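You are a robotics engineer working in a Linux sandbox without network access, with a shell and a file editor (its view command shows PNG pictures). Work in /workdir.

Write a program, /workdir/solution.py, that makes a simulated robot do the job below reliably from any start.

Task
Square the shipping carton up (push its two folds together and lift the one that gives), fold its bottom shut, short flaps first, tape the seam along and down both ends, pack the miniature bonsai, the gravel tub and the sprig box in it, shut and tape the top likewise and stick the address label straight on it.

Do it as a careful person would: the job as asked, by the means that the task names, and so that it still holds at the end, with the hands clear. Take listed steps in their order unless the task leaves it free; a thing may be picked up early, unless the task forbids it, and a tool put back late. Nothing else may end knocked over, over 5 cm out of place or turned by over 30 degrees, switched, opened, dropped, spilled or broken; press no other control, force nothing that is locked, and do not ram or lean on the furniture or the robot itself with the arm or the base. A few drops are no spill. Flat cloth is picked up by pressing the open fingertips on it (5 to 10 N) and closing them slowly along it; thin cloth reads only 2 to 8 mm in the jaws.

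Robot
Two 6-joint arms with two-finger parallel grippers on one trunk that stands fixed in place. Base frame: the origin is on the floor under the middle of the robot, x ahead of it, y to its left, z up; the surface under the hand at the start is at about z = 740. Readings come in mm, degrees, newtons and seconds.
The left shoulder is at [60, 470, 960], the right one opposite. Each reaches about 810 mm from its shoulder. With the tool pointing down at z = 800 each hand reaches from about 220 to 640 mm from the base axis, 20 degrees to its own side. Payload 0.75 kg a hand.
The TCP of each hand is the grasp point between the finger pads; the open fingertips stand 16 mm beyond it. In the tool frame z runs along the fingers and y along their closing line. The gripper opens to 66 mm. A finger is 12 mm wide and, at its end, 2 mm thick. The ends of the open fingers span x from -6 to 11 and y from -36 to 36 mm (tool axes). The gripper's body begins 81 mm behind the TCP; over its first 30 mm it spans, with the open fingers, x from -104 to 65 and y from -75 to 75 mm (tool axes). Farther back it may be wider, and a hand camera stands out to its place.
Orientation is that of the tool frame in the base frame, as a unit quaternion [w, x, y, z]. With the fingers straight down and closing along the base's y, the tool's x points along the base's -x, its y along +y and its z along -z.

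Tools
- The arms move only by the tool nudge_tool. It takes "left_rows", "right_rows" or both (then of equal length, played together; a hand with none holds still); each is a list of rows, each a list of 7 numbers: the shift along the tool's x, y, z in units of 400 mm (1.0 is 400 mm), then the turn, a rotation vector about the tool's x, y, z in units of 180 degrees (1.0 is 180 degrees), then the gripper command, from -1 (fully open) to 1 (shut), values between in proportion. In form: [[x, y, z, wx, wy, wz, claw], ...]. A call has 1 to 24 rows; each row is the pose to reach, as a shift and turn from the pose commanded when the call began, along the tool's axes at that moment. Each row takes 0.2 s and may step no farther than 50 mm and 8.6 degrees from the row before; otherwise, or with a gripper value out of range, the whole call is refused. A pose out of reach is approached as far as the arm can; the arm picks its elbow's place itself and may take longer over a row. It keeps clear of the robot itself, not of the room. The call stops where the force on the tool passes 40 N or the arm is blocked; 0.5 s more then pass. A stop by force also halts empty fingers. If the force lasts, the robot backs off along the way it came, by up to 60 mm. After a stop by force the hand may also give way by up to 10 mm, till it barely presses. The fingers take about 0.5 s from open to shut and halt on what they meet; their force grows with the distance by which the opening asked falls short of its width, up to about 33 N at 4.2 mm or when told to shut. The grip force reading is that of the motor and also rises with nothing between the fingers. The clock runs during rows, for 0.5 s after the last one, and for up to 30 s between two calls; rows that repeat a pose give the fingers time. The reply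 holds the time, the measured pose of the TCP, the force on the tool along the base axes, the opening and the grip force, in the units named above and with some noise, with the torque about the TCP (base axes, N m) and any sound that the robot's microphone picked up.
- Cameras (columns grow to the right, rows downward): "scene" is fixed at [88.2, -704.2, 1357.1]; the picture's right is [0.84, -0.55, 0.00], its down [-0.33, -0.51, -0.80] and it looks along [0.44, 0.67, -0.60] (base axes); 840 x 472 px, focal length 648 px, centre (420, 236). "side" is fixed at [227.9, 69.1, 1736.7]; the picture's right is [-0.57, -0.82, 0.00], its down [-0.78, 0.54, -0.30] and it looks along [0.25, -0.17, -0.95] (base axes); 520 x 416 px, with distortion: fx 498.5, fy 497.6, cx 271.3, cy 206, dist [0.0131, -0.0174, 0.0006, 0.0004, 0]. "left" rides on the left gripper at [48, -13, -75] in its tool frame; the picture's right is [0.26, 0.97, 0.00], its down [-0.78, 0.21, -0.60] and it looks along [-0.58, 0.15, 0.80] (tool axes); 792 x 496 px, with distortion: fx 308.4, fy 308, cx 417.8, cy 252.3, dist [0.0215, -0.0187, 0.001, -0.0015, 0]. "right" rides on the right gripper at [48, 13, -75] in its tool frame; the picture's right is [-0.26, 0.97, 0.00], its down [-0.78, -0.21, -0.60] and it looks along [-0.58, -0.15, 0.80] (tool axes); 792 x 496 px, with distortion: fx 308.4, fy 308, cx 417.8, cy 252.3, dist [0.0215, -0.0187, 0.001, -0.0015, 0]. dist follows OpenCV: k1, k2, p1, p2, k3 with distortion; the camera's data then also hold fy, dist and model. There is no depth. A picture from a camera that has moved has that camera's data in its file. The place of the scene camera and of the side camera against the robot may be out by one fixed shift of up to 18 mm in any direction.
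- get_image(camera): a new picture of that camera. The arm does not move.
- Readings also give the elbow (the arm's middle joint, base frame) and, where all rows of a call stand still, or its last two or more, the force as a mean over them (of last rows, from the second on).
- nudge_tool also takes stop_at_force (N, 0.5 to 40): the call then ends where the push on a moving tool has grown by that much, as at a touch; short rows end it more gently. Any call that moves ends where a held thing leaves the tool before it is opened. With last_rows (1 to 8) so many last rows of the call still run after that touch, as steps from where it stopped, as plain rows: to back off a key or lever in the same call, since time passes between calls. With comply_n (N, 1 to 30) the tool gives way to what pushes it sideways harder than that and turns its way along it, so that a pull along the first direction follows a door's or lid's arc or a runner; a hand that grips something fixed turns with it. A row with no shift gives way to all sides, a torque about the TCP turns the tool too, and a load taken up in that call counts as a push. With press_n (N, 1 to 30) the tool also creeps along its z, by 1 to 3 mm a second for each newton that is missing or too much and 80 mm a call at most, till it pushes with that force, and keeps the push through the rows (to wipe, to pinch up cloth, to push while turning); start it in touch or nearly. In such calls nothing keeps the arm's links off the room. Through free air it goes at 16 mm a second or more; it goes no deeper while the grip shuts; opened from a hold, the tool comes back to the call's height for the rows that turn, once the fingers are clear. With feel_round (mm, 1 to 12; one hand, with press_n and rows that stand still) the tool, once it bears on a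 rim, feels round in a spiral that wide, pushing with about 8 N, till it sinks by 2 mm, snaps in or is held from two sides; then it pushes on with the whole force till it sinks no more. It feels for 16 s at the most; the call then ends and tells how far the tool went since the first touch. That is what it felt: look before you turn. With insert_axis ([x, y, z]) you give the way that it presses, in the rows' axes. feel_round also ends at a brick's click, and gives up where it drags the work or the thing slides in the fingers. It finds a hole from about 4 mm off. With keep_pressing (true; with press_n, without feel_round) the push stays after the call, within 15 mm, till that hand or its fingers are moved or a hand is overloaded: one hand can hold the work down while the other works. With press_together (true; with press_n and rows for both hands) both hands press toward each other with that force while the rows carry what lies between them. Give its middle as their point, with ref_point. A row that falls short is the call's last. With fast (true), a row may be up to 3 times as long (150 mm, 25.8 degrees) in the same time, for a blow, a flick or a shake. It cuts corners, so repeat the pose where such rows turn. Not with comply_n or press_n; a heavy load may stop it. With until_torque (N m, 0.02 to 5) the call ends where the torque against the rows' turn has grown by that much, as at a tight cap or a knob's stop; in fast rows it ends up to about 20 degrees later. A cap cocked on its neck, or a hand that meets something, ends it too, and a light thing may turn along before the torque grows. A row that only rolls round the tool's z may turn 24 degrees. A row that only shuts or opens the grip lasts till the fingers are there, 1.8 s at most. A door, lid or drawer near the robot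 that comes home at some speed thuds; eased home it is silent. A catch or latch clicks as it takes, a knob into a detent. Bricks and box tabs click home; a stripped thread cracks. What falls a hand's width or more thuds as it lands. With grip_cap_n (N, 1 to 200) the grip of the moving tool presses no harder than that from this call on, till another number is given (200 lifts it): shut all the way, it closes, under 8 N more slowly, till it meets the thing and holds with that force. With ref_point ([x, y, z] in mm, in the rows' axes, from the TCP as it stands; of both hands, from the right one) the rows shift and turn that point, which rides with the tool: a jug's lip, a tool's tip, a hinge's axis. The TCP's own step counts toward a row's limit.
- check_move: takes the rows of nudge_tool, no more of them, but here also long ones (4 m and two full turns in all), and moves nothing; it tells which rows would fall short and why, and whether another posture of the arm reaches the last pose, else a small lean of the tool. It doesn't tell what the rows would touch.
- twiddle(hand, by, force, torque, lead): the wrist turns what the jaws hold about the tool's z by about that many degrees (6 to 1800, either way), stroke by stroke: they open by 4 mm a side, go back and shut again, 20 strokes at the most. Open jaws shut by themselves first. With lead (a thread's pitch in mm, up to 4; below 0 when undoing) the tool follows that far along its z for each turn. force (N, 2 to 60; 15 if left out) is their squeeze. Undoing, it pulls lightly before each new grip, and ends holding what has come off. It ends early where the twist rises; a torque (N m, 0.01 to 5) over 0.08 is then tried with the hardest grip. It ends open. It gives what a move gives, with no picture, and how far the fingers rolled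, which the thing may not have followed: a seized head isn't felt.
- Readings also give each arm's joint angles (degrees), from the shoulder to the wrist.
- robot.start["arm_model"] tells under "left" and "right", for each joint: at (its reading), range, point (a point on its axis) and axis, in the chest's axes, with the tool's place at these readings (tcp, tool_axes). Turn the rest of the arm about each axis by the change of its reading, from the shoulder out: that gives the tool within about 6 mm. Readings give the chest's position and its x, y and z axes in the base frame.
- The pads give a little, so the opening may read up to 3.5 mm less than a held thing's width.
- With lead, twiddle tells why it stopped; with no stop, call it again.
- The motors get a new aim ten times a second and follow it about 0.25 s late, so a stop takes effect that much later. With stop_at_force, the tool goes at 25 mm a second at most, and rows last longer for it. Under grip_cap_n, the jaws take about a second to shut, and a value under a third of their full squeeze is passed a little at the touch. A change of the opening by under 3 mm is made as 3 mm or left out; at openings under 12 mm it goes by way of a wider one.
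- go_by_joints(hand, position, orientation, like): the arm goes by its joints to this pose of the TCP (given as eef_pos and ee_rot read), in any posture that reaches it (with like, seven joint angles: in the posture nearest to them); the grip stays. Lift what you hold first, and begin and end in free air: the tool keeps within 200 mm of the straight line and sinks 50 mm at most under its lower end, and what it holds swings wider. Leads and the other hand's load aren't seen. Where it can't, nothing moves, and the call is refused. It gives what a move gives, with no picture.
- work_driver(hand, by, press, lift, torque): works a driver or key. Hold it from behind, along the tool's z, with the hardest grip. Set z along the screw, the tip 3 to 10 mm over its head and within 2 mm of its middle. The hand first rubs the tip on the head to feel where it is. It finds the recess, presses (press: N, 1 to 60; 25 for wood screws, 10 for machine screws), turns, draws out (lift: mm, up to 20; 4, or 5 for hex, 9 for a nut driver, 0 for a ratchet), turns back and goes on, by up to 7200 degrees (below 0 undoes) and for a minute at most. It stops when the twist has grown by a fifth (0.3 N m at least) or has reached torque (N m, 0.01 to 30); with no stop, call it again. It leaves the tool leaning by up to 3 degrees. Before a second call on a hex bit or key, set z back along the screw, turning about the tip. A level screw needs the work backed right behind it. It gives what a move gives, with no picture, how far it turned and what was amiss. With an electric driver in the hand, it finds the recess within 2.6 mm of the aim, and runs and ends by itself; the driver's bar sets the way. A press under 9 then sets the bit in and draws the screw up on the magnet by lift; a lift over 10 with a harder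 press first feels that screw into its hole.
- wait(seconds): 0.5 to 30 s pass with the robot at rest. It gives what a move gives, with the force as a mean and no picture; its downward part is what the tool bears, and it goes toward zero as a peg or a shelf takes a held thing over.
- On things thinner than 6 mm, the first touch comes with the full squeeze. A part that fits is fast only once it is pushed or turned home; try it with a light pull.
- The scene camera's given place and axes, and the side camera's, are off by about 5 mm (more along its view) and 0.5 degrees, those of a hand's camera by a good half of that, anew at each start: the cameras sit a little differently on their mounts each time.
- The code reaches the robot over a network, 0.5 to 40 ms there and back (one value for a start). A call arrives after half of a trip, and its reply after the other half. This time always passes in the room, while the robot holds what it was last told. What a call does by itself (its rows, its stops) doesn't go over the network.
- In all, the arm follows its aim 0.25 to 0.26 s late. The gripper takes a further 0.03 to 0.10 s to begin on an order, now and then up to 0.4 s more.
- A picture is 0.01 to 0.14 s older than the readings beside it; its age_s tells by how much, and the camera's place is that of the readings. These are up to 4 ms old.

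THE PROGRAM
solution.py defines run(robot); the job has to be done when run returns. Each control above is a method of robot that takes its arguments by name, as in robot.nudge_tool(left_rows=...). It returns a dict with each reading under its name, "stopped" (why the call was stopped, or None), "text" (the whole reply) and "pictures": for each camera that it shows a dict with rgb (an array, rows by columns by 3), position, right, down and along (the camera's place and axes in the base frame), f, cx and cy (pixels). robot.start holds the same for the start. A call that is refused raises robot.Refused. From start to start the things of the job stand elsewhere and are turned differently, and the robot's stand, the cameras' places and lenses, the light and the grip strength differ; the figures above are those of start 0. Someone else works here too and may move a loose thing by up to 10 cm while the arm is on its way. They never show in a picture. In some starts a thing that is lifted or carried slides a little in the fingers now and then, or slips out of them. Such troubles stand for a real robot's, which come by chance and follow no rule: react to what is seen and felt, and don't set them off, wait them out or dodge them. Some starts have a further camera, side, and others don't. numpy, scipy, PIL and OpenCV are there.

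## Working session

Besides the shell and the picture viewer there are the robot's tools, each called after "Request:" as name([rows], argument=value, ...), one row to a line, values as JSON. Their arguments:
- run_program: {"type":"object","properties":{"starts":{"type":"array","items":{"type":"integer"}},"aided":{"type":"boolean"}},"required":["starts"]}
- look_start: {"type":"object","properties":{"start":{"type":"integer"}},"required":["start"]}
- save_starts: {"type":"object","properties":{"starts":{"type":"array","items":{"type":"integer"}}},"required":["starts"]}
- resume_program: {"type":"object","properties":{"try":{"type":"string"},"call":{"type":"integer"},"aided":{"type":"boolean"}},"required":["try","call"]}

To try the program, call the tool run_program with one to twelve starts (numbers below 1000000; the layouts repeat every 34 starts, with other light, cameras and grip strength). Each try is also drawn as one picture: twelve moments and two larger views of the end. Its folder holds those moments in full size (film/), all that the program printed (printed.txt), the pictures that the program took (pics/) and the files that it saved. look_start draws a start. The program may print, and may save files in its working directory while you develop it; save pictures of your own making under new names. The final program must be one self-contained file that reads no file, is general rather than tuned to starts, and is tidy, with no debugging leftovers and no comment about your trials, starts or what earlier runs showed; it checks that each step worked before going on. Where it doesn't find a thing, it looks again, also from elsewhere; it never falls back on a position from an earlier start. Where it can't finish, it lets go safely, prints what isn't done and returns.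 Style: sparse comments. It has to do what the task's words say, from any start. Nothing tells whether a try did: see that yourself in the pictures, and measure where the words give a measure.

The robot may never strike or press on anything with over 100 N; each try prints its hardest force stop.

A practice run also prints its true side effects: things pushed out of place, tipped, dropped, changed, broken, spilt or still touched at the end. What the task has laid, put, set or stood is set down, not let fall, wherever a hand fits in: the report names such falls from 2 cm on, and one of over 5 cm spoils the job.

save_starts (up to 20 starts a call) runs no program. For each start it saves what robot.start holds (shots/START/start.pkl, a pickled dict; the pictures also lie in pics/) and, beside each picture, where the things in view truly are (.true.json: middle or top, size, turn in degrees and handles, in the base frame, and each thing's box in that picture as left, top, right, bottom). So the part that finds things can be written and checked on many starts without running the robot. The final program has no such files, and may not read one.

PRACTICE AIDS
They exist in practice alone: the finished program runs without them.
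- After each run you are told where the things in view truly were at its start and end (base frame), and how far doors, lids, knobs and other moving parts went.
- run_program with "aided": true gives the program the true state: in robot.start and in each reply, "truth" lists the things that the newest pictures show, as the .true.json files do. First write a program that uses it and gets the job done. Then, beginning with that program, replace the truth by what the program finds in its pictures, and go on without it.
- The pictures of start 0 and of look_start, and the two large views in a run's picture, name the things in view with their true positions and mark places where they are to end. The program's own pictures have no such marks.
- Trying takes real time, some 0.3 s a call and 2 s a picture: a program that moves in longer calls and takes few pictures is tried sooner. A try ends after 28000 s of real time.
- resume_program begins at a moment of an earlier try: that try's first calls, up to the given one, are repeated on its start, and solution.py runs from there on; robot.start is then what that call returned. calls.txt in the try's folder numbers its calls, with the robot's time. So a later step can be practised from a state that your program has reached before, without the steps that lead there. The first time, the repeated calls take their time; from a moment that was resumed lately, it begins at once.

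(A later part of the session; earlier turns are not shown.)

```bash
cd /workdir && cat src/d_find.py src/e_plan.py src/f_clear.py
```

```text
#: Finding things
def calibrate(rig,views,carton,reaches=(70,40,20,10,5,4)):
    """Learns the joints' offsets and the cameras' errors from many views of the flat carton."""
    share={'scene':slice(3,9),'left':slice(9,27),'right':slice(27,45)}; guess=np.r_[carton.x,carton.y,carton.head,np.zeros(42)]
    spread=[40,40,10,12,12,12,.5,.5,.5,*[.7,.25,.25,3,2,3,2.5,2.5,2,.25,.25,.25,3,3,1.5,.2,.2,.01]*2]
    x=np.r_[guess[:3],rig.scene_error,rig['left'].error,rig['right'].error]
    def state(x):
        for view in views: view.place(x[share[view.name]])
        return carton.but(x=x[0],y=x[1],head=x[2])
    for reach in reaches:
        parts=state(x).parts(); seen=[edges(view,parts,reach,9.) for view in views]
        def errors(x):
            points=corners(state(x).parts())
            return np.concatenate([((view.pixels(weights@points)-uv)*normal).sum(1) for view,(weights,uv,normal,_) in zip(views,seen)])
        x,left,doubt=solve(errors,x,guess,spread,max(1.2,reach/3))
    rig.scene_error=x[share['scene']]
    for hand,arm in rig.arms.items(): arm.error=x[share[hand]]; arm.goal=None
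    return state(x),(np.abs(left)<1.5).sum()/sum(s[3] for s in seen)
def disc(x,y,z,r): return np.array([p for p in patch(x-r,x+r,y-r,y+r,z,7) if np.hypot(p[0]-x,p[1]-y)<=r])

class Thing:
    """How a thing looks: its parts, coloured marks to search for, the headings to try and its bounds."""
    def __init__(self,parts,marks,heads,*bounds): self.parts,self.marks,self.heads,self.bounds=parts,marks,heads,bounds

THINGS={
 'leaflet':Thing([('white',slab(np.array([-211,-96,0.]),*np.array([[422,0,0],[0,145.5,265],[0,2,0]])))],
    [('white',np.array([(x,145*t-96,265*t) for x in range(-200,201,20) for t in(.02,.3,.6,.95)])),('table',patch(-200,200,-112,-112,0,20))],range(-130,-49,5),((-212,-97,0),(212,97,90)),((-212,-49,0),(212,97,180)),((-212,0,0),(212,97,267))),
 'tape gun':Thing([('red',bar(-152.5,-23.6,-16.8,29,10.7,15,5)),('card',drum(37.2,10.1,4.5,53.5,54.1,n=36)),('red',drum(37.2,10.1,53.5,55.2,36,n=36))],
    [('red',patch(-148,-28,-24,-10,42,7)),('red',disc(36,10,54,28))],range(-40,61,4),((-154,-30,0),(0,-5,45)),((-20,-25,0),(93,42,56)),((2,-50,0),(70,65,56)),((70,-63,0),(156,0,58))),
 'label':Thing([('white',brick((-38.3,-58,75.4),(38.3,58,75.9))),('',brick((-60,-33,0),(60,85,74)))],
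    [('white',patch(-35,35,-54,54,75)),('solid',patch(-50,50,-25,75,36,20)),('dark',np.vstack([patch(x,x,-20,75,72,5) for x in(-50,50)]))],range(-140,-39,5),((-60,-33,0),(60,85,77)),((-39,-58,68),(39,0,77))),
 'sprig box':Thing([('purple',brick((-45,-25,0),(45,25,35)))],[('purple',patch(-42,42,-22,22,34,7)),('purple',patch(-42,42,-22,22,12,14))],range(-90,90,10),((-45,-25,0),(45,25,35))),
 'gravel tub':Thing([('green',drum(0,0,52,62,26))],[('green',disc(0,0,60,22)),('solid',disc(0,0,12,15))],[0],((-26,-26,0),(26,26,62))),
 'bonsai':Thing([('white',drum(0,0,26.3,28.3,27)),('red',drum(0,0,49,65.4,15.4,25.7)),('red',drum(0,0,65.4,81.8,25.7,15.4))],
    [('red',np.vstack([disc(0,0,z,15) for z in(54,72)])),('solid',disc(0,0,12,20))],[0],((-28,-28,0),(28,28,87)))}
ITEMS=('sprig box','gravel tub','bonsai')
def spot(place,z=0.): return np.array([place[0],place[1],TABLE+z])
def note(rig,name,place):
    thing=THINGS[name]; head=place[2]*(len(thing.heads)>1); rig.places[name]=np.array([*place[:2],head]); rig.things[name]=block(spot(place),head,*thing.bounds)
def locate(rig,views,name,near=None):
    """Looks for a thing all over the table, or at and round a known place. Tells whether it was found."""
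    views=[view.past(rig.carton) for view in views]; thing=THINGS[name]; low,high=((220,-680),(940,rig.ground[:,1].max()+55)) if near is None else(near[:2]-130,near[:2]+130)
    def fitted(guess,spread): return fit(views,lambda x:placed(thing.parts,spot(x),rz(x[2])),guess,spread,(12,6,4),5.)
    taken=[rig.things[other] for other in('leaflet','tape gun','label') if other!=name and other in rig.things]
    guess,votes=search(views,thing.marks,low,high,thing.heads,8 if name=='leaflet' else 5,taken); place,share,doubt=fitted(guess,(10,10,8))
    found=votes>(0 if name=='sprig box' else.25) and share>.45 and doubt[:2].max()<2.5
    if near is not None:
        again,confirmed,doubt=fitted(near,(3,3,3))
        if confirmed>(share-.05 if found else.6) and doubt[:2].min()<1.5: place,found=again,True
    if not found: DBG('not found',name,guess,votes*100,place,share*100,doubt,TRUE(name))
    if found: note(rig,name,place if near is None else[*place[:2],near[2]+wrap(place[2]-near[2],180)])
    return found
def vantages(rig,hand,target,distances,downs=(85,68,50)):
    """Postures, clear of everything, from which a hand's camera sees the target above its fingertips."""
    sight=frame(np.array([-.32,-.1*SIDE[hand],.95]),np.array([0,1.,0])); Q=[]
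    for distance,down,head,roll in product(distances,downs,range(0,360,30),range(0,360,30)):
        R=orient(head,down,roll); q=ik(hand,target-R[:,2]*distance-R@sight.T@rig[hand].lens[0],R@sight.T)
        if q is not None and (q>Q_LOW+12).all() and (q<Q_HIGH-12).all() and q[4]>22 and q[2]>36: Q.append(q)
    return np.array(Q)[rig.clearance(hand,np.array(Q),66)>40] if Q else np.zeros((0,6))
def effort(Q,q): return norm((Q-q)*[2,2,1.5,1,1,.6],axis=-1)
def look_from(rig,hand,q): rig.travel(hand,fk(hand,q),66); return rig.look(hand)
def look_at(rig,hand,target,others=(),distances=(260,340),downs=(85,68,50)):
    """A hand camera's view of the target, from another side than the other views."""
    Q=vantages(rig,hand,target,distances,downs)
    if not len(Q): return []
    p,R=chains(hand,Q)[2:]; rays=unit(p+R@rig[hand].lens[0]-target); apart=np.min([np.full(len(Q),.7),*(norm(rays-unit(view.p-target),axis=1) for view in others)],0)
    return look_from(rig,hand,Q[(300*apart-effort(Q,rig[hand].q)+60*rays[:,2]).argmax()])
def rest(rig,hand): rig.travel(hand,(np.array([330,-420.*SIDE[hand],1030]),orient(0,80)))
def find(rig,name,hands=HANDS):
    """Looks for a thing where it was, then from other sides and over the rest of the table."""
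    near=rig.places.get(name); views=[]
    for k,target in enumerate([near]*2*(near is not None)+[(330,220),(530,200),(400,400),(420,-50),(620,-150),(480,-480)]):
        hand='left' if target[1]>-60 and 'left' in hands else hands[-1]; views=views[-3:]+look_at(rig,hand,spot(target,30),views[-1:])
        if locate(rig,views+rig.look('scene'),name,near if k<2 else None): return rig.places[name]
    raise Trouble(f'the {name} was not found')
def expect(rig,carton): rig.carton=carton; rig.things['carton']=carton.block()
def track(rig,hands=HANDS,loose=(),place=25,shear=3):
    """Fits the carton to new pictures. If doubt is left, the given hands look from elsewhere."""
    guess=rig.carton; views=rig.look('scene',*HANDS); hands=[hand for hand in hands if not rig[hand].held]
    for attempt in range(5):
        state,share,doubt=guess.matched(views,loose,place,shear)
        if share<.7: state,share,doubt=max((state,share,doubt),guess.sought(views,130).matched(views,loose,25,shear),key=lambda result:result[1])
        DBG('track',len(views),state,share*100,doubt,TRUE())
        state=state.settled()
        surprise=hands and attempt<2 and any(abs(getattr(state,name)-getattr(guess,name))>9 for name in loose)
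        if share>.6 and not surprise and doubt<(3.5 if not hands else 1.2 if attempt<3 else 2): expect(rig,state); return state
        if not hands: break
        if share>.6: rig.things['carton']=state.block()
        views=views+look_at(rig,hands[attempt%len(hands)],rig.things['carton'][0],views,(280,360))
    raise Trouble('the carton does not look as it should')
def review(rig):
    """Finds out afresh in what state the carton is, trying each that a failed step may have left."""
    last=rig.carton; views=rig.look('scene'); bodies=[last]
    for hand in HANDS*2: views+=look_at(rig,hand,rig.things['carton'][0],views,(330,420)); rest(rig,hand)
    if last.closed_below: pass
    elif last.front>70: bodies.append(Carton(last.x,last.y,last.head-25,closed_below=True))
    elif last.left<10: bodies+=[Carton(last.x,last.y,last.head,*state) for state in((3,True),(22,True),(45,True),(45,False),(75,False),(110,False))]
    states=[guess.matched(views,shear=8)[0] for guess in(last,*(body.sought(views,200) for body in bodies))]
    state=max(states,key=lambda state:state.support(views)+15*(state is states[0])); state,share,_=state.matched(views,FLAPS[::-1]*(not state.lying)); DBG('review',state,share*100,TRUE())
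    if share<.6: raise Trouble('the carton is not in a state that is known')
    expect(rig,state.settled())
def front_edge(views):
    """The table's near edge as the coefficients of x over y."""
    X,Y=np.meshgrid(np.arange(170,420,4.),np.arange(-400,451,20.)); points=np.dstack([X,Y,X*0+TABLE]); votes=0
    for view in views:
        colours=view.sample(view.colours,view.pixels(points)); votes=votes+view.shows(points)*(2*colour_is('table',colours)+colour_is('card',colours)-1)
    rise=cv2.filter2D(np.clip(votes,-1,1),-1,np.r_[-np.ones(8),0,np.ones(8)][None]); rows=rise.max(1)>10; x,y=X[0,rise.argmax(1)][rows],Y[rows,0]
    if len(x)<5: raise Trouble("the table's edge was not seen")
    lines=[(slope,np.median(x-slope*y)) for slope in np.arange(-.3,.3,.01)]
    return np.array(min(lines,key=lambda line:np.median(np.abs(np.polyval(line,y)-x))))
def safe_ground(views):
    """Points on the left half of the table that lie well within its edges."""
    X,Y=np.meshgrid(np.arange(180,640,10.),np.arange(-100,600,10.)); points=np.dstack([X,Y,X*0+TABLE])
    votes,known=np.sum([view.votes('table',points) for view in views],0); seen=cv2.morphologyEx(np.uint8(votes>.2-.4*known),cv2.MORPH_OPEN,np.ones((3,3)))
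    border=max(cv2.findContours(seen,cv2.RETR_EXTERNAL,cv2.CHAIN_APPROX_SIMPLE)[0],key=cv2.contourArea)
    return points[(cv2.erode(cv2.fillConvexPoly(seen*0,cv2.convexHull(border),1),np.ones((9,9)))>0)&(X>255)&(X<560)&(Y<480)]
def survey(rig):
    """Calibrates the arms on the flat carton and finds everything else."""
    views=rig.look('scene',*HANDS); flat=Carton(0,0,0,2,True)
    rig.things={'unseen':block(UP*TABLE,0,((590,-530,0),(850,170,270)),((250,-600,0),(750,600,90)))}
    for hand in HANDS: rest(rig,hand)
    views+=rig.look('scene'); scene=views[-1]
    for hand in HANDS[::-1]:
        views+=look_at(rig,hand,spot((430,-30-100*SIDE[hand])),distances=(400,460))
        (flat.x,flat.y,flat.head),votes=search(views,flat.marks(),(280,-340),(640,120),range(-130,-29,5),8); rest(rig,hand)
        if votes>.5: break
    if votes<.3: raise Trouble('the flat carton was not found')
    views=[scene]
    for hand in HANDS:
        Q=np.vstack([vantages(rig,hand,flat.at(u,v,10),(250,340)) for u,v in((-30,-70),(-30,70),(75,0),(180,-70),(180,70))]); chosen=[Q[effort(Q,rig[hand].q).argmin()]]
        Q=Q[(np.abs(Q[:,3])<75)&(np.abs(Q[:,5]-chosen[0][5])<130)]
        for _ in range(7): chosen.append(Q[np.min([effort(Q,q) for q in chosen],0).argmax()])
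        while chosen: views+=look_from(rig,hand,chosen.pop(effort(np.array(chosen),rig[hand].q).argmin()))
        rest(rig,hand)
    flat,share=calibrate(rig,views,flat); DBG('share',share*100,flat,TRUE())
    if share<.8: raise Trouble('the views of the flat carton do not agree')
    for hand,place in(('right',(480,-480)),('left',(330,200)),('left',(540,200)),('left',(380,380))): views+=look_at(rig,hand,spot(place),distances=(330,400))
    rig.edge=front_edge(views); rig.ground=safe_ground(views)
    for name in THINGS:
        if not locate(rig,views,name): find(rig,name)
    expect(rig,flat); del rig.things['unseen']; DBG(rig.places,rig.edge*[100,1])

#: Choosing where and how to work
ENOUGH=10.
def easiest(rig,hand,path_of,styles,gap=0,skip=('carton','table'),enough=ENOUGH):
    """The rating of the first style whose path is comfortable, or else of the best one, and that style."""
    best=(-np.inf,None)
    for style in styles:
        best=max(best,(rig.rate(hand,path_of(style),gap,skip,enough),style),key=lambda option:option[0])
        if best[0]>=enough: break
    return best
class Move:
    """A hand's part in a step: its path for a state of the carton, the styles to choose from and its finger gap."""
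    def __init__(self,hand,path,styles=((),),gap=0,skip=()): self.hand,self.path,self.styles,self.gap,self.skip=hand,path,styles,gap,skip
    def best(self,rig,carton): return easiest(rig,self.hand,lambda style:self.path(carton,style),self.styles,self.gap,('carton','table',*self.skip))
def can_make(rig,moves): return all(move.best(rig,rig.carton)[0]>-3 for move in moves)
def room_for(rig,carton):
    points=np.vstack([carton.marks()[0][1]@rz(carton.head).T+spot((carton.x,carton.y)),corners(carton.parts())])
    return min(block_gap(thing,points).min()-10 for name,thing in rig.things.items() if name!='carton')
def footing(rig,carton):
    """Room between the carton and other things, or between its base and the table's edge."""
    if carton.lying: base,overhang=corners(carton.parts()),85
    else: base,overhang=np.array([middle+along*length*t for middle,_,along,length,_ in map(carton.wall,FLAPS) for t in(-.14,.14)]),12*carton.closed_below
    return min(room_for(rig,carton),(base[:,0]-np.polyval(rig.edge,base[:,1])).min()+overhang)
class Sweep:
    """The room that the carton itself needs while it changes its shape."""
    def __init__(self,*changes): self.changes=changes
    def best(self,rig,carton): return min(room_for(rig,carton.but(**change)) for change in self.changes),None
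def station(rig,moves,like,xs,ys,heads,attainable=lambda carton:True):
    """The place for the carton, near the given one, from which the hands make their moves most comfortably."""
    def cost(carton): return np.hypot(carton.x-like.x,carton.y-like.y)/40+abs(carton.head-like.head)/8+5*(carton is not like)
    best=(-30,None); moves=list(moves)
    for carton in sorted([like,*(like.but(x=x,y=y,head=head) for x,y,head in product(xs,ys,heads))],key=cost):
        if ENOUGH-cost(carton)<=best[0]: break
        score=min(ENOUGH,footing(rig,carton))-cost(carton)
        for k,move in enumerate(moves):
            if score<=best[0]: break
            score=min(score,move.best(rig,carton)[0]-cost(carton))
            if score<=best[0]: moves.insert(0,moves.pop(k))
        if score>best[0] and (carton is like or attainable(carton)): best=(score,carton)
    if best[1] is None: raise Trouble('there is no room for the carton')
    DBG('station',best[1],footing(rig,best[1]),[move.best(rig,best[1])[0] for move in moves])
    return best[1]
def apart(a,b): return np.hypot(a.x-b.x,a.y-b.y)+3*abs(a.head-b.head)
def go(rig,hand,path,gap):
    """Travels to the start of a path, after sending the other hand away if that is in the way."""
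    Q=postures(hand,path)[1]
    if Q is not None and not rig[OTHER[hand]].held and rig.clearance(hand,Q[:1],gap,tuple(rig.things))<20: rest(rig,OTHER[hand])
    rig.travel(hand,path[0],gap,path[1:])
def approach(rig,*moves):
    """Brings the hands to the start of their moves and looks again. Returns the carton and each move's style."""
    for attempt in range(5):
        before=rig.carton; styles=[move.best(rig,before)[1] for move in moves]
        for move,style in zip(moves,styles): go(rig,move.hand,move.path(before,style),move.gap)
        rig.settle(*(move.hand for move in moves),tolerance=2.5,tries=1)
        try: track(rig,(),place=3,shear=2)
        except Trouble:
            if attempt<2: track(rig); continue
        if apart(before,rig.carton)<30: return rig.carton,*styles
    raise Trouble('the carton does not stay in one place')
def close_in(rig,hand,name,plan,path_of,gap):
    """Brings a hand before a thing and looks again until it is seen to stay there. Returns its place and what plan made of it."""
    confirmed=False
    for _ in range(5):
        place=rig.places[name]; planned=plan(place); go(rig,hand,path_of(place,planned),gap); rig.settle(hand,tolerance=2,tries=1)
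        seen=locate(rig,rig.look(hand,'scene'),name,place)
        if norm(rig.places[name]-place)<15 and(seen or confirmed): return rig.places[name],planned
        confirmed=not seen and norm(find(rig,name,(hand,))-place)<8
    raise Trouble(f'the {name} does not stay in one place')
def above(pose,height): return pose[0]+UP*height,*pose[1:]

#: Making room
PACKING={'sprig box':(0,36,20),'gravel tub':(21,58,0),'bonsai':(2,34,0)}
CARRYING={'sprig box':24,'gravel tub':45,'bonsai':28}
GYRATION=100.
WIDTH={'sprig box':50,'gravel tub':52,'bonsai':52}
def grasp_pose(place,style,back=0.):
    turn,lean,height,offset=style; head=place[2]+turn; R=orient(head,90+lean)
    return spot(place,height)+level(head)*offset-R[:,2]*back,R
def grasp_styles(hand,name,place,packing=False):
    """Ways to take an item (turn, lean, height, offset), the most natural first."""
    natural=bearing(spot(place)-shoulder(hand))-place[2]
    turns=sorted((0,180) if name=='sprig box' else range(0,360,20),key=lambda turn:abs(wrap(turn-natural)))
    ways=[(lean,CARRYING[name],offset) for offset in((0,24,-24) if name=='sprig box' else(0,)) for lean in(0,-20,20,-35,35,-48,48)]
    return [(turn,*way) for way in([PACKING[name]] if packing else ways) for turn in turns]
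def best_grasp(rig,hand,name,place,packing=False):
    return easiest(rig,hand,lambda style:[grasp_pose(place,style,back) for back in(95,0)],grasp_styles(hand,name,place,packing),66,(name,'table'))
def carrying(place,goal,style,lift):
    n=int(max(norm((goal-place)[:2])/35,abs(goal[2]-place[2])/7))+2
    return [above(grasp_pose(place+(goal-place)*t,style),lift) for t in np.linspace(0,1,n)]
def take(rig,hand,name,plan):
    """Takes hold of an item. plan gives the style, and whatever goes with it, for the item's place; that is returned."""
    place,planned=close_in(rig,hand,name,plan,lambda place,planned:[grasp_pose(place,planned[0],back) for back in(95,0)],66); style=planned[0]
    DBG('take',name,place,TRUE(name),style); rig.move(hand,*grasp_pose(place,style,60)); rig.move(hand,*grasp_pose(place,style),step=15); rig.settle(hand,tolerance=1.5)
    rig.grip([hand],0,6,10); DBG('opening',rig[hand].opening)
    if not -12<rig[hand].opening-WIDTH[name]<8: rig.grip([hand],66); raise Trouble(f'the {name} was missed')
    del rig.things[name]; rig[hand].hold(name,(0,0,25,45)); rig[hand].exert(UP); rig[hand].taken_at=rig[hand].aim
    return planned
def set_down(rig,hand,pose):
    rig.move(hand,*above(pose,4),step=15); rig[hand].exert(); rig.move(hand,*above(pose,-2))
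    if rig[hand].miss[2]>12: raise Trouble(f'the {rig[hand].held} does not go down')
    rig.grip([hand],66); rig[hand].hold(None)
def put_back(rig,hand):
    name,pose=rig[hand].held,rig[hand].taken_at
    rig.travel(hand,above(pose,110),None,[pose]); set_down(rig,hand,pose); note(rig,name,rig.places[name]); rig.withdraw(**{hand:-pose[1][:,2]*70})
def parking_line(rig): return min(310,rig.ground[:,1].max()-30)
def parking(rig,hand,name,place):
    """The style of grasp, a good place out of the way and the height for carrying an item there. The right hand only passes items on."""
    others=[thing for other,thing in rig.things.items() if other!=name]; radius=norm(THINGS[name].bounds[0][1][:2]); skip=(name,'table')
    def room(points): return np.min([block_gap(thing,points) for thing in others],0)
    line=parking_line(rig) if hand=='left' else 70; points=rig.ground[(room(rig.ground+UP*9)>radius+8)&(rig.ground[:,1]>=line-70)]
    cost=norm(points-spot(place),axis=1)+6*np.maximum(80-room(points+UP*9),0)+5*np.maximum(line-points[:,1],0)*(hand=='left')
    least=min(5,best_grasp(rig,hand,name,place)[0])
    styles=[style for style in grasp_styles(hand,name,place) if rig.rate(hand,[grasp_pose(place,style,back) for back in(95,0)],66,skip)>=least][:3]
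    for point,turn in product(points[np.argsort(cost)[:120]],(0,30,-30,60,-60)):
        lift=20 if room(np.linspace(spot(place,20),point+UP*20,20))[2:].min()>=radius else 105
        swing=bearing(point-shoulder(hand))-bearing(spot(place)-shoulder(hand)); goal=np.array([*point[:2],place[2]+swing+turn])
        for style in styles:
            path=carrying(place,goal,style,lift)
            if rig.rate(hand,path[::3]+[grasp_pose(goal,style,back) for back in(0,70)],66,skip)>=least-2 and best_grasp(rig,'left',name,goal,hand=='left')[0]>=7: return style,goal,lift
    raise Trouble(f'there is no place for the {name}')
def make_room(rig):
    """Moves the items to the left, away from where the carton is worked on."""
    parked=[]
    for _ in range(8):
        names=[name for name in ITEMS if name in rig.things and (name not in parked and rig.places[name][1]<parking_line(rig)-15 or best_grasp(rig,'left',name,rig.places[name],True)[0]<3)]
        if not names: return
        hand,name=max(product(HANDS,sorted(names,key=lambda name:-rig.places[name][1])),key=lambda job:min(1,best_grasp(rig,*job,rig.places[job[1]])[0]))
        style,goal,lift=take(rig,hand,name,lambda place:parking(rig,hand,name,place))
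        path=carrying(rig.places[name],goal,style,lift); rig.move(hand,*path[0],step=20); rig.play({hand:path}); set_down(rig,hand,grasp_pose(goal,style))
        note(rig,name,goal); rig.move(hand,*grasp_pose(goal,style,70),step=25); parked+=[name]*(hand=='left'); DBG('parked',name,goal,lift)
    raise Trouble('the items are still in the way')
def shoved(carton,side,length,turn,t=1.):
    """The flat carton part way through a push along one of its axes."""
    head=carton.head+turn*t; x,y,_=carton.at(75,0,0)+level(carton.head+side+turn*t/2)*length*t-level(head)*75
    return carton.but(x=x,y=y,head=head)
def shoving(carton,side,length,turn,style):
    """Open fingertips push an edge, as far off its middle as the turn calls for."""
    def pose(t,back=0.):
        now=shoved(carton,side,length,turn,t); head=now.head+side; depth=(136 if side%180 else 188)+back
        return by_tip(now.at(75,0,4.5)-level(head)*depth-level(head+90)*GYRATION**2*np.radians(turn)/length,orient(head,*style))
    return [above(pose(0,14),55),pose(0,14),*(pose(t) for t in np.linspace(0,1,int(length/12)+3)),pose(1,14),above(pose(1,14),55)]
def shove_plans(carton,goal):
    """Sequences of one or two pushes (side, length, turn) that bring the flat carton to its goal, best first."""
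    way=goal.at(75,0,0)-carton.at(75,0,0); wanted=goal.head-carton.head; plans=[]
    for side,corner,share in product((0,90,180,270),(90,-90),(1,.5,0)):
        sides,turns=(side,side+corner),(wanted*share,wanted*(1-share)); state=carton; plan=[]
        lengths=np.linalg.solve(np.array([level(carton.head+sides[k]+(turns[0]+wanted*k)/2)[:2] for k in(0,1)]).T,way[:2])
        for push,length,turn in zip(sides,lengths,turns):
            plan=plan+[(push,max(length,8,GYRATION**2*np.radians(abs(turn))/(135 if push%180 else 85)),turn)]; state=shoved(state,*plan[-1])
            if apart(state,goal)<min(16,apart(carton,goal)-6): plans.append((apart(state,goal)+8*len(plan),plan))
    return [plan for _,plan in sorted(plans)]
def shover(rig,carton,push):
    """The move for a push, if a hand can make it and the carton meets nothing on its way."""
    if min(footing(rig,shoved(carton,*push,t)) for t in(.3,.6,1))<min(0,footing(rig,carton)): return None
    moves=(Move(hand,lambda carton,style:shoving(carton,*push,style)[::2],list(product((80,65,95,50,110),(0,180))),66) for hand in HANDS[::-1])
    return next((move for move in moves if move.best(rig,carton)[0]>=2),None)
def first_push(rig,goal):
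    """The first push of a feasible way to the goal, and its move."""
    for push,*later in shove_plans(rig.carton,goal):
        move=shover(rig,rig.carton,push)
        if move and(not later or shover(rig,shoved(rig.carton,*push),later[0])): return push,move
def shove(rig,push,move):
    hand=move.hand; carton,style=approach(rig,move); path=shoving(carton,*push,style); DBG('shove',hand,push,style,shoved(carton,*push))
    rig.move(hand,*path[1],step=25); rig.settle(hand,tolerance=2); rig.play({hand:path[2:-2]}); rig.settle(hand,tolerance=2,tries=2)
    rig.play({hand:path[-2:]}); expect(rig,shoved(carton,*push)); track(rig,(hand,))
```

```bash
cd /workdir && cat src/g_flaps.py src/h_square.py src/i_tape.py
```

```text
#: Folding the flaps
BENT=31.
def ledge_pose(carton,hand,roll,angle,up=0.):
    """Level fingers on the top edge of the short flap on the hand's side."""
    R=orient(carton.head+90+90*SIDE[hand],angle/5,roll*SIDE[hand]); upward=unit(UP-R[:,2]*R[2,2])
    return by_tip(carton.flap(hand,angle,carton.FLAP)+R[:,2]*21+upward*11.2+UP*up,R)
def poke_pose(carton,hand,roll,angle,off=5.):
    """Shut fingertips on the face of the short flap on the hand's side."""
    out=carton.wall(hand)[1]; lean=np.interp(angle,[15,100,135,165],[36,26,15,5]); R=frame(-UP*cos(lean)-out*sin(lean),out)@rz(roll*SIDE[hand]-90)
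    return by_tip(carton.flap(hand,angle,np.interp(angle,[50,100,150],[60,45,40]),off,-30*(hand=='right')),R)
def crease_pose(carton,name,roll,angle,back=0.):
    """The left hand pinching the end of a long flap."""
    upward=UP*cos(angle)-carton.wall(name)[1]*sin(angle); R=frame(carton.d*cos(15)-upward*sin(15),cross(upward,carton.d))@rz(roll)
    return carton.flap(name,angle,57,0,-84)-R[:,2]*back,R
def ledge_move(hand): return Move(hand,lambda carton,roll:[ledge_pose(carton,hand,roll,*at) for at in((0,40),(0,0),(60,0))],(90,-90))
def poke_move(hand):
    def path(carton,roll):
        first=max(15,getattr(carton,hand)-11)
        return [above(poke_pose(carton,hand,roll,first,20),45),*(poke_pose(carton,hand,roll,a) for a in np.linspace(first,150,3))]
    return Move(hand,path,(-60,-90,-120,120,90,60))
def crease_move(name,goal=None):
    def path(carton,roll):
        first=getattr(carton,name); last=carton.toward(goal or carton,1)
        return [crease_pose(carton,name,roll,first,65),*(crease_pose(carton.toward(last,t),name,roll,first) for t in(0,.33,.66)),*(crease_pose(last,name,roll,*at) for at in((first,0),(35,0),(70,0),(40,65)))]
    return Move('left',path,(0,180),40)
def carry_move(start): return Move('left',lambda carton,roll:crease_move('front',carton).path(start,roll),(0,180),40)
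FLAP_MOVES=[*map(ledge_move,HANDS),*map(poke_move,HANDS),crease_move('back'),crease_move('front')]
def pinch(rig,hands):
    rig.grip(hands,0); DBG('pinch',[rig[hand].opening for hand in hands])
    for hand in hands: rig[hand].held='carton'
    if min(rig[hand].opening for hand in hands)<1: raise Trouble('a flap was missed')
def start_short_flaps(rig):
    """Presses the upright short flaps down by their top edges, which does not skew the carton."""
    for _ in range(3):
        hands=[hand for hand in HANDS if getattr(rig.carton,hand)<17]
        if not hands: return
        carton,*rolls=approach(rig,*map(ledge_move,HANDS))
        def at(angle,up): return {hand:ledge_pose(carton,hand,roll,angle,up) for hand,roll in zip(HANDS,rolls)}
        rig.move_both(at(0,6)); rig.settle(*HANDS)
        for angle in(0,8,16,26,40,60): rig.move_both(at(angle,-5 if angle else -2),4)
        DBG_LOOK('edge'); rig.play({hand:[at(*step)[hand] for step in((50,4),(40,4),(30,4),(20,4),(10,40))] for hand in HANDS})
        expect(rig,carton.but(left=26,right=26)); track(rig,loose=HANDS)
    raise Trouble('the short flaps did not bend')
def fold_short_flaps(rig):
    """Overbends the short flaps. The right hand then keeps its flap down, as the contents do not let that one go far."""
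    start_short_flaps(rig); hands=HANDS; most={'left':150,'right':110 if rig.carton.closed_below else 150}
    for attempt in range(3):
        carton,*rolls=approach(rig,*map(poke_move,hands)); rolls=dict(zip(hands,rolls)); first={hand:max(15,getattr(carton,hand)-11) for hand in hands}
        def arc(hand,start,end): return [poke_pose(carton,hand,rolls[hand],a) for a in np.linspace(start,end,8)]
        rig.move_both({hand:poke_pose(carton,hand,rolls[hand],first[hand],20) for hand in hands}); rig.settle(*hands)
        for start,end in((15,60),(60,100),(100,150)):
            for hand in hands: rig[hand].exert(carton.wall(hand)[1]*2*(end>100)-UP*2*(end>60))
            rig.play({hand:arc(hand,*np.clip([start,end],first[hand],most[hand])) for hand in hands})
        DBG_LOOK('over'); rig.wait(15+7*attempt); rig['left'].exert(); rig['right'].exert(-UP*2); rig['right'].held='carton'
        rig.play({hand:arc(hand,most[hand]-5,70 if hand=='left' else 94) for hand in hands}); rig.withdraw(left=UP*110-carton.d*20)
        expect(rig,carton.but(left=86,right=94)); hands=('left',)
        if track(rig,hands,hands).left>82: return
    if rig.carton.left<76: raise Trouble('the left short flap does not stay down')
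def pinch_flap(rig,name,goal=None):
    """Pinches the end of a long flap and, given a goal, carries the carton there. Returns the hand's roll."""
    goal=goal and goal.but(shear=rig.carton.shear); carton,roll=approach(rig,crease_move(name,goal)); angle=getattr(carton,name)
    rig.move('left',*crease_pose(carton,name,roll,angle,50)); rig.settle('left'); rig.move('left',*crease_pose(carton,name,roll,angle),step=15); rig.settle('left'); pinch(rig,['left'])
    if goal:
        rig.play({'left':[crease_pose(carton.toward(goal,t),name,roll,angle) for t in np.linspace(0,1,int(apart(carton,goal)/18)+2)[1:]]})
        expect(rig,carton.toward(goal,1)); rig.settle('left')
    return roll
def free_flap(rig,name,roll,angle):
    rig.grip(['left'],24); rig['left'].hold(None); rig.move('left',*crease_pose(rig.carton,name,roll,angle,65),step=15)
    expect(rig,rig.carton.but(**{name:angle})); return getattr(track(rig,('left',),(name,)),name)
def within_reach(rig,moves,place):
    """Brings the carton to its place if it has come to stand where the moves cannot be made."""
    if can_make(rig,moves): return
    goal=place(rig)
    if apart(goal,rig.carton)<5: return
    if rig.carton.front>70: return carry_caged(rig,goal)
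    name=max(('front','back'),key=lambda name:crease_move(name,goal).best(rig,rig.carton)[0])
    free_flap(rig,name,pinch_flap(rig,name,goal),getattr(rig.carton,name))
def crease(rig,name,goal=None):
    """Bends a long flap inward until it stays half shut; first it may carry the carton by that flap."""
    for attempt in range(3):
        roll=pinch_flap(rig,name,None if attempt else goal); carton,left=rig.carton,rig['left']; angles=np.linspace(getattr(carton,name),70+4*attempt,4)
        def arc(start,end): return {'left':[crease_pose(carton,name,roll,a) for a in np.linspace(start,end,7)[1:]]}
        for start,end in zip(angles,angles[1:]): left.exert(-UP*8,cross(carton.wall(name)[1],UP)*(.6-.46*sin(end))); rig.play(arc(start,end))
        DBG_LOOK('creased'); rig.wait(15); left.exert(); rig.play(arc(end,40))
        if free_flap(rig,name,roll,40)>BENT: return
    raise Trouble(f'the {name} flap does not stay bent')
def hold_pose(carton,height):
    """The left hand's fingers lying along the seam, their undersides on the edges of the long flaps."""
    R=orient(carton.head,15)
    return carton.at(-100,0,55.7+height)+R[:,2]*48-R[:,0]*25,R
def press_pose(carton,u,v,turn,down,up=0.):
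    R=orient(carton.head+turn,down)
    return by_tip(carton.at(u,v,carton.TOP+1+up)-R[:,0]*6,R)
ASIDE=(-78,60,-56,48)
HOLD_MOVE=Move('left',lambda carton,_:[*(hold_pose(carton,height) for height in(100,50,0)),press_pose(carton,-55,0,0,45),press_pose(carton,*ASIDE)],gap=66)
def hold_shut(rig):
    """Gathers both long flaps under the left hand's fingers and keeps them down."""
    carton,_=approach(rig,HOLD_MOVE); left=rig['left']; force=0.
    rig.move('left',*hold_pose(carton,75)); rig.settle('left'); rig.move('left',*hold_pose(carton,53),step=8); left.held='carton'
    for _ in range(18):
        p,R=left.pose; height=(p-R[:,2]*48+R[:,0]*25-carton.mid)[2]-55.7; force=np.clip(force+left.miss[2]/left.give(UP),0,22); DBG('hold',height,force,MISS('left'))
        if height<5 or height<11 and force>9: break
        left.exert(-UP*force); gap=max(20,2*(69-np.sqrt(carton.FLAP**2-min(height,70)**2)))
        if gap<left.gap-3: rig.play({'left':[(*left.aim,width) for width in(*np.arange(left.gap,gap,-10)[1:],gap,gap)]})
        if height<43 and left.gap: rig.grip(['left'],0,2)
        rig.play({'left':[hold_pose(carton,height-t*(7 if left.gap else 12)) for t in(.5,1)]})
    else: raise Trouble('the long flaps did not go down')
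    left.exert(-UP*np.clip(force,6,10))
    for down,gap in((19,24),(45,30)): rig.move('left',*press_pose(carton,-55,0,0,down),gap)
    expect(rig,carton.but(left=90,right=90,front=90,back=90)); track(rig,('right',))

#: Squaring the carton up
def low_tip(R): return R[:,2]*TIP-np.sign(R[2,1])*R[:,1]*35
def pry_pose(carton,hand,style,inward=0.,up=0.):
    """The lower fingertip before the ledge of the lower flap (left) or before the fold that gives (right)."""
    turn,roll=style
    if hand=='right': R=orient(carton.head+163+turn,31,roll); return carton.at(274-inward,-112,up)-low_tip(R),R
    R=orient(carton.head+45+turn,33,roll)
    return carton.at(0,inward-142,up)-low_tip(R)-R[:,0]*6*np.sign(R[:,0]@carton.v),R
def backstop_pose(carton,style,back=0.):
    """The shut left hand at the fold that stays on the table."""
    turn,roll=style
    return by_tip(carton.at(-110-back,-turn,1.5),orient(carton.head+turn,41,roll))
def fold_pose(carton,shear,back=0.):
    """The open right hand behind the fold that gives."""
    return carton.at(121+150*cos(shear)+back,0,max(22.3,3.5+150*sin(shear))),orient(carton.head+180,80+24*ramp(shear,45,75),180)
def shear_pose(carton,hand,style,back=0.,askew=0.):
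    """A hand pinching a long flap of the standing carton near the end on its side."""
    turn,roll=style
    if hand=='right': p,R=carton.flap('front',0,62,0,72),orient(carton.head+180,55+turn,roll)
    else: p,R=carton.flap('back',0,64,0,-62),frame(orient(carton.head,53+turn)[:,2]-carton.v*askew,carton.v)@rz(roll)
    return p-R[:,2]*back,R
def raising(carton,goal,style,t,back=0.):
    """The left hand's pose while it stands the lying carton up at the goal."""
    upright=carton.but(lying=False).toward(goal.but(shear=carton.shear),t); p,R=shear_pose(upright,'left',style,back,.22*(1-t)); M=spin(upright.d*90*(1-t))
    lying=carton.at(75*cos(carton.shear),0,carton.BOARD+75*sin(carton.shear)); mid=lying+(goal.mid-lying)*t
    mid[2]=TABLE+132*sin(90*t)+(lying[2]-TABLE)*cos(90*t)+min(30*t,8)
    return mid+M@(p-upright.mid),M@R
PINCHES=list(product((0,-12,12),(0,180)))
PRY_MOVES=[Move('left',lambda carton,style:[pry_pose(carton,'left',style,*at) for at in((0,60),(0,0),(20,0))],list(product((0,-8),(90,-90))),66),
 Move('right',lambda carton,style:[pry_pose(carton,'right',style,*at) for at in((0,60),(0,0),(45,58))],list(product((0,15,30),(90,-90))),66)]
PUSH_MOVES=[Move('left',lambda carton,style:[above(backstop_pose(carton,style,12),70),backstop_pose(carton,style,12),backstop_pose(carton,style)],list(product((0,15,25),(90,-90)))),
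 Move('right',lambda carton,_:[above(fold_pose(carton,5,16),70),*(fold_pose(carton,shear) for shear in(5,50,98))],gap=66)]
def raise_move(goal): return Move('left',lambda carton,style:[raising(carton.but(shear=max(carton.shear,45)),goal,style,*at) for at in((0,55),(0,0),(.33,0),(.66,0),(1,0))],PINCHES,46)
def shear_move(hand): return Move(hand,lambda carton,style:[shear_pose(carton,hand,style,65),*(shear_pose(carton.but(shear=shear),hand,style) for shear in(carton.shear,148))],PINCHES,44)
def bench(rig,like,moves): return station(rig,moves,like,range(360,451,15),range(-30,91,15),range(-100,-69,5))
def shear_bench(rig): return bench(rig,Carton(385,15,-85,48),[Sweep(*({'shear':shear} for shear in(70,95,120,140))),*map(shear_move,HANDS),*(Move(m.hand,lambda carton,style,m=m:m.path(carton.but(shear=90),style),m.styles,m.gap) for m in FLAP_MOVES)])
def bring_flat(rig):
    """Pushes the flat carton to where both hands can open it."""
    moves=[*PRY_MOVES,*PUSH_MOVES,raise_move(shear_bench(rig))]
    for _ in range(6):
        goal=station(rig,moves,rig.carton,range(420,556,15),range(-200,-19,15),range(-105,-69,5),lambda goal:first_push(rig,goal))
        if goal is rig.carton: return
        shove(rig,*first_push(rig,goal))
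def pry(rig,entry):
    """Pins the lower layer and lifts the free fold, so that the walls keep enough of an angle to be pushed open. Returns the entry height for another try."""
    carton,*styles=approach(rig,*PRY_MOVES); floor={hand:0. for hand in HANDS}
    def at(hand,inward,up): return pry_pose(carton,hand,styles[hand=='right'],inward,up+floor[hand])
    def height(hand): p,R=rig[hand].pose; return (p+low_tip(R))[2]-TABLE-floor[hand]
    rig.move_both({h:at(h,0,12) for h in HANDS},25); rig.settle(*HANDS); rig.move_both({h:at(h,0,-7) for h in HANDS},5)
    floor={h:height(h) for h in HANDS}; DBG('floor',floor,MISS())
    rig.move('left',*at('left',0,entry),step=5); rig.settle('left',tolerance=.7); rig.move('left',*at('left',19,entry),step=4); DBG('in',MISS('left'))
    for up in(3,-2):
        if height('left')<8.5 or up>0: rig.move('left',*at('left',20,up),step=3); DBG('pin',height('left'))
    pinned=height('left'); between=1.8<pinned<6.5
    if between:
        rig.move('right',*at('right',0,-2)); rig.move('right',*at('right',24,-2),step=4); DBG('under',MISS('right'))
        rig.play({'right':[at('right',24+.8*min(a,12)+142*(1-cos(a)),138*sin(a)) for a in np.arange(1.5,24.1,1.5)]}); DBG_LOOK('lifted'); rig.wait(12)
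        rig.move('right',*at('right',38,25),step=6)
    rig.move('left',*at('left',20,pinned+3.5),step=5); rig.move('left',*at('left',-5,pinned+6.5),step=9)
    rig.move('right',*at('right',2,17),step=8); rig.move_both({h:at(h,0,60) for h in HANDS})
    expect(rig,carton.but(shear=2+2*between)); track(rig,('right',),shear=5)
    return entry if between else entry+2*np.sign(4-pinned)
def push_folds(rig):
    """Pushes the two folds together and follows the one that rises."""
    carton,style,_=approach(rig,*PUSH_MOVES); left,right=rig['left'],rig['right']
    rig.move_both({'left':backstop_pose(carton,style,12),'right':fold_pose(carton,5,16)},30); rig.settle(*HANDS,tolerance=1.5)
    rig.move_both({'left':backstop_pose(carton,style),'right':fold_pose(carton,5)},6); shear=5
    for goal,force in((7,3.5),(10,6),(15,7.5),(25,7.5),(45,5.5),(70,4),(98,4)):
        right.exert(-carton.d*force); left.exert(carton.d*min(force,6))
        rig.play({'left':[left.aim],'right':[fold_pose(carton,a) for a in np.linspace(shear,goal,(goal-shear)//3+3)[1:]]}); shear=goal; DBG_LOOK(goal)
        if norm(right.miss)>35: break
    else: rig.wait(5)
    left.exert(); right.exert()
    rig.play({'left':[left.aim],'right':[fold_pose(carton,a,(shear-a)*.3) for a in np.arange(shear,min(39,shear-6),-5)]})
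    rig.withdraw(left=UP*120-carton.d*20,right=UP*90+carton.d*40)
    expect(rig,carton.but(shear=shear/2)); track(rig,shear=20)
def open_tube(rig):
    entry=6
    for attempt in range(6):
        if rig.carton.shear>36: return
        if rig.carton.shear<25:
            bring_flat(rig)
            if rig.carton.shear<3.8 or attempt: entry=pry(rig,entry)
            if not can_make(rig,PUSH_MOVES): bring_flat(rig)
        if rig.carton.shear>3.5: push_folds(rig)
    if rig.carton.shear<=36: raise Trouble('the carton did not open')
def stand_up(rig):
    """Stands the tube on its top flaps."""
    if not rig.carton.lying: return
    open_tube(rig); goal=shear_bench(rig); rest(rig,'right'); carton,style=approach(rig,raise_move(goal))
    rig.move('left',*raising(carton,goal,style,0,42)); rig.settle('left'); rig.move('left',*raising(carton,goal,style,0),step=15); pinch(rig,['left'])
    rig.play({'left':[raising(carton,goal,style,t) for t in np.linspace(0,1,16)[1:]]}); rig.shift('left',-UP*8,step=4); rig.grip(['left'],44)
    expect(rig,goal.but(shear=carton.shear)); rig.move('left',*shear_pose(rig.carton,'left',style,65),step=20); rig['left'].held=None; track(rig,shear=6)
def square(rig):
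    """Shears the tube past square, as far as its creases need to come back to a right angle."""
    stand_up(rig); beyond=50.; goal=shear_bench(rig); within_reach(rig,map(shear_move,HANDS),shear_bench)
    for _ in range(5):
        if abs(rig.carton.shear-90)<3.5: return
        carton,*styles=approach(rig,*map(shear_move,HANDS)); way=np.sign(90-carton.shear)
        def poses(state,back=0.): return {h:shear_pose(state,h,style,back) for h,style in zip(HANDS,styles)}
        def sweep(start,end): rig.play({h:[poses(start.toward(end,t))[h] for t in np.linspace(0,1,int(abs(end.shear-start.shear)/5)+2)[1:]] for h in HANDS})
        rig.move_both(poses(carton,40)); rig.settle(*HANDS); rig.move_both(poses(carton),15); pinch(rig,HANDS); far,upright=goal.but(shear=90+way*beyond),goal.but(shear=90)
        sweep(carton,far); DBG_LOOK('sheared'); rig.wait(3); sweep(far,upright); rig.settle(*HANDS,tolerance=2,tries=2); rig.grip(HANDS,44); rig.move_both(poses(upright,65),20)
        for hand in HANDS: rig[hand].held=None
        expect(rig,upright); short=way*(90-track(rig,shear=10).shear); beyond=min(beyond+1.5*short,66) if short>0 else 42
    if abs(rig.carton.shear-90)>6: raise Trouble('the carton is not square')

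#: Taping
ROLLER=np.array([144,-50,0.])
GUN_GRIP=np.array([-42,-17,2,46,0,0.])
GUN_BALLS=np.array([(-130,-17,0,20),(-90,-17,0,20),(41,10,0,62),(100,-20,0,35),(140,-40,0,32)],float)
GUN_FLEX=4.9
ON_TOP=Carton.TOP+12
ON_END=125.5
def tool_on_gun(grip):
    """The tool's pose in the gun's axes, from the grip's position, pitch, roll and yaw."""
    return grip[:3],rz(grip[5])@rx(grip[4])@orient(0,grip[3],180)
def gun_at(pose,grip): (p,R),(q,Q)=pose,tool_on_gun(grip); return p-R@Q.T@q,R@Q.T
def gun_pose(carton,grip,u,z,swing,v=0.):
    """The tool's pose with the roller at a point and the gun swung about the roller's axis."""
    ahead,side=carton.d*cos(swing)-UP*sin(swing),carton.d*sin(swing)+UP*cos(swing); G=np.stack([ahead,side,cross(ahead,side)],1); p,R=tool_on_gun(grip)
    return carton.at(u,v,z)+G@(p-ROLLER),G@R
def stroke_path(carton,grip): return [gun_pose(carton,grip,*key) for key in((150,92,118),(142,12,141),(103,ON_TOP,124),(-10,ON_TOP,90),(-104,ON_TOP,54),(-134,ON_TOP+5,33),(-126,10,32))]
def stroke_move(pitch): return Move('right',lambda carton,_:stroke_path(carton,np.r_[GUN_GRIP[:3],pitch,0,0]),skip=('tape gun',))
STROKE_MOVES=[stroke_move(33),stroke_move(48)]
def gun_grasp(place,style,up=0.):
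    p,R=tool_on_gun(np.array([-42,-17,2,*style,0]))
    return spot(place,29+up)+rz(place[2])@p,rz(place[2])@R
def gun_style(rig,place):
    styles=sorted(product(range(50,86,5),(0,-6,6,-12,12)),key=lambda style:style[0]+1.5*abs(style[1]))
    return easiest(rig,'right',lambda style:[gun_grasp(place,style,up) for up in(150,60,0)],styles,50,('tape gun','table'),2)[1]
def take_gun(rig):
    right=rig['right']; place,style=close_in(rig,'right','tape gun',lambda place:gun_style(rig,place),lambda place,style:[gun_grasp(place,style,up) for up in(80,0,150)],50)
    DBG('gun',place,style,TRUE('tape gun')); rig.move('right',*gun_grasp(place,style,35)); rig.settle('right'); rig.move('right',*gun_grasp(place,style),step=12); rig.settle('right'); rig.grip(['right'],0,5)
    DBG('opening',right.opening)
    if not 10<right.opening<30: raise Trouble('the tape gun was missed')
    p,R=tool_on_gun(GUN_GRIP); right.hold('tape gun',np.c_[(GUN_BALLS[:,:3]-p)@R,GUN_BALLS[:,3]]); rig.gun=GUN_GRIP; del rig.things['tape gun']
    if rig.gun_home is None or not rig.gun_out and norm((place-rig.gun_home)[:2])>35: rig.gun_home=place
    rig.gun_out=True; right.exert(UP*3); rig.move('right',*gun_grasp(place,style,150),step=15)
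def put_gun(rig):
    """Lays the tape gun down where it was taken from, unless it lies there."""
    right=rig['right']; place=rig.gun_home
    if not rig.gun_out: return
    if not right.held: take_gun(rig)
    style=gun_style(rig,place); rig.travel('right',gun_grasp(place,style,150),None,[gun_grasp(place,style)]); right.exert(UP*3); rig.move('right',*gun_grasp(place,style,30),step=15); rig.settle('right')
    right.exert(); rig.move('right',*gun_grasp(place,style,-2),step=8); rig.grip(['right'],46); right.hold(None); note(rig,'tape gun',place); rig.move('right',*gun_grasp(place,style,80))
    if not locate(rig,rig.look('right','scene'),'tape gun',place): find(rig,'tape gun',('right',))
    off=rig.places['tape gun']-place; DBG('gun back',off,TRUE('tape gun'))
    if norm(off[:2])>28 or abs(off[2])>15: raise Trouble('the tape gun is not back in its place')
    rig.gun_out=False
class Stroke:
    """Leads the gun's roller through keys: u, z, the gun's swing, and the push along u and z."""
    def __init__(self,rig,key): self.rig,self.key=rig,key; self.trim=self.torque=self.seen_under=np.zeros(3); rig.heard=''
    @property
    def rips(self): return self.rig.heard.count('rip')
    @property
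    def flex(self): return spin((self.torque-self.seen_under)*GUN_FLEX)
    @property
    def roller(self):
        carton=self.rig.carton; p,R=self.rig['right'].pose; centre,axes=gun_at((p,self.flex.T@R),self.rig.gun)
        return (centre+axes@ROLLER-carton.mid)@rz(carton.head)
    def look(self):
        """Sees how the gun sits in the fingers, which give under the push."""
        rig=self.rig; pose=rig['right'].pose; parts=[(kind,prism-UP*29) for kind,prism in THINGS['tape gun'].parts]
        view,=rig.look('right'); view.balls=view.balls[:0]
        grip,share,_=fit([view],lambda grip:placed(parts,*gun_at(pose,grip)),rig.gun*[1,1,1,1,0,1],(3,2,2,8,.3,4),(60,40,20,10,5,4),4.)
        if rig['right'].opening<10 or share<.35: raise Trouble('the tape gun does not sit in the hand')
        rig.gun,self.seen_under=grip,self.torque; DBG(self.key,'rol',self.roller,'grip',grip,share*100,'trim',self.trim,'rips',self.rips,'snap'*('snap' in rig.heard))
    def through(self,*keys,step=7.):
        rig=self.rig; carton,right=rig.carton,rig['right']; keys=np.array([self.key,*keys],float); self.key=keys[-1]; steps=np.abs(np.diff(keys,axis=0))
        rows=np.r_[0,np.cumsum(np.max([norm(steps[:,:2],axis=1)/step,steps[:,2]/4,norm(steps[:,3:],axis=1)/4.1],0)+1e-6)]; marks=np.linspace(0,rows[-1],int(rows[-1])+2)[1:]
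        for u,z,swing,along,upward in zip(*(np.interp(marks,rows,column) for column in keys.T)):
            p,R=gun_pose(carton,rig.gun,u,z,swing); force=carton.d*along+UP*upward; self.torque=cross(carton.at(u,0,z)-p,force)/1000; free=[along==0,True,upward==0]
            right.exert(force+UP*3,self.torque); rig.play({'right':[(p+rz(carton.head)@(self.trim*free),self.flex@R)]})
            self.trim=np.clip(self.trim+.4*([u,0,z]-self.roller),-8,8)*free
            if norm(right.miss)>26: raise Trouble('the tape gun is stuck')
    def land(self,way,target,outward,normal):
        """The strip must go on right behind an edge, so the roller is set down there with care. Tells whether it did."""
        before=self.rips; swing=way[-1][2]; outward,normal=np.array(outward),np.array(normal)
        for inward in(0,6):
            point=target-outward*inward; self.through(*way,(*(point+normal*9),swing,0,0)); self.look(); self.through((*(point+normal*3),swing,0,0))
            for out,push in((0,2),(0,4),(0,6),(0,8),(3,8),(6,8),(9,8)):
                self.through((*(point+outward*out),swing,*-normal*push)); self.look()
                if (self.roller[::2]-point)@normal<-9: break
                if self.rips>before: return True
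        return False
def tape_first_end(stroke):
    stroke.look(); stroke.through((ON_END,12,141,0,0),(ON_END,12,141,-8,0)); stroke.look(); stroke.through((ON_END,44,131,-8,0),step=5); stroke.look()
    stroke.through((128,54,129,0,0)); return stroke.rips>=2
def tape_seam(rig,stroke):
    """Half way along, the left hand makes room and only steadies the carton."""
    before=stroke.rips; carton,left=rig.carton,rig['left']
    if not stroke.land([(133,ON_TOP+10,124,0,0)],(99,ON_TOP),(1,0),(0,1)): return False
    stroke.through((88,ON_TOP,121,0,-8),step=4); stroke.look(); stroke.through((-10,ON_TOP,91,0,-8),step=5)
    if stroke.rips<before+5: return False
    left.exert(); rig.shift('left',UP*14,step=8); rig.move('left',*press_pose(carton,*ASIDE,15),step=20); rig.move('left',*press_pose(carton,*ASIDE,2)); rig.settle('left')
    left.exert(-UP*10); rig.move('left',*press_pose(carton,*ASIDE))
    for u,swing in((-70,67),(-91,58),(-100,55)): stroke.look(); stroke.through((u,ON_TOP,swing,0,-8),step=5)
    stroke.through((-103,ON_TOP+3,38,0,0)); return stroke.rips>=before+11
def tape_last_end(rig,stroke):
    """Tipping the gun at the bottom brings its blade to the tape."""
    before=stroke.rips; left=rig['left']; left.exert(-UP*np.clip(28-left.force[2],10,17)-rig.carton.d*3); rig.play({'left':[left.aim]})
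    if not stroke.land([(-134,ON_TOP+5,33,0,0)],(-ON_END,44),(0,1),(-1,0)): return False
    stroke.through((-ON_END,32,32,8,0),step=4); stroke.look(); stroke.through((-ON_END,12,32,8,0),step=5); stroke.look(); laid=stroke.rips>=before+2 and 'snap' not in rig.heard
    stroke.through((-ON_END,12,56,7,0)); stroke.look(); stroke.through((-142,20,55,0,0),step=30); return laid
def lay_tape(rig):
    """One strip: up the right end, along the seam and down the left end."""
    carton,left,right=rig.carton,rig['left'],rig['right']; stroke=Stroke(rig,(142,12,141,0,0))
    rig.travel('right',gun_pose(carton,rig.gun,150,92,118),None,stroke_path(carton,rig.gun)); right.exert(UP*3); stroke.look()
    rig.move('right',*gun_pose(carton,rig.gun,142,12,141),step=20); rig.settle('right',most=3)
    try:
        if not(tape_first_end(stroke) and tape_seam(rig,stroke) and tape_last_end(rig,stroke)): raise Trouble('the tape did not take')
    finally:
        u,_,swing=stroke.key[:3]
        if right.held:
            right.exert(UP*3)
            for key in((u+8*np.sign(u),ON_TOP+50,max(swing,60)),(150,ON_TOP+110,110)): rig.play({'right':right.toward(*gun_pose(carton,rig.gun,*key))})
        rig.withdraw(left=UP*70-left.aim[1][:,2]*30); left.hold(None)
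    if track(rig,('left',),('front','back')).front<80: raise Trouble('the tape does not hold the flaps')
```

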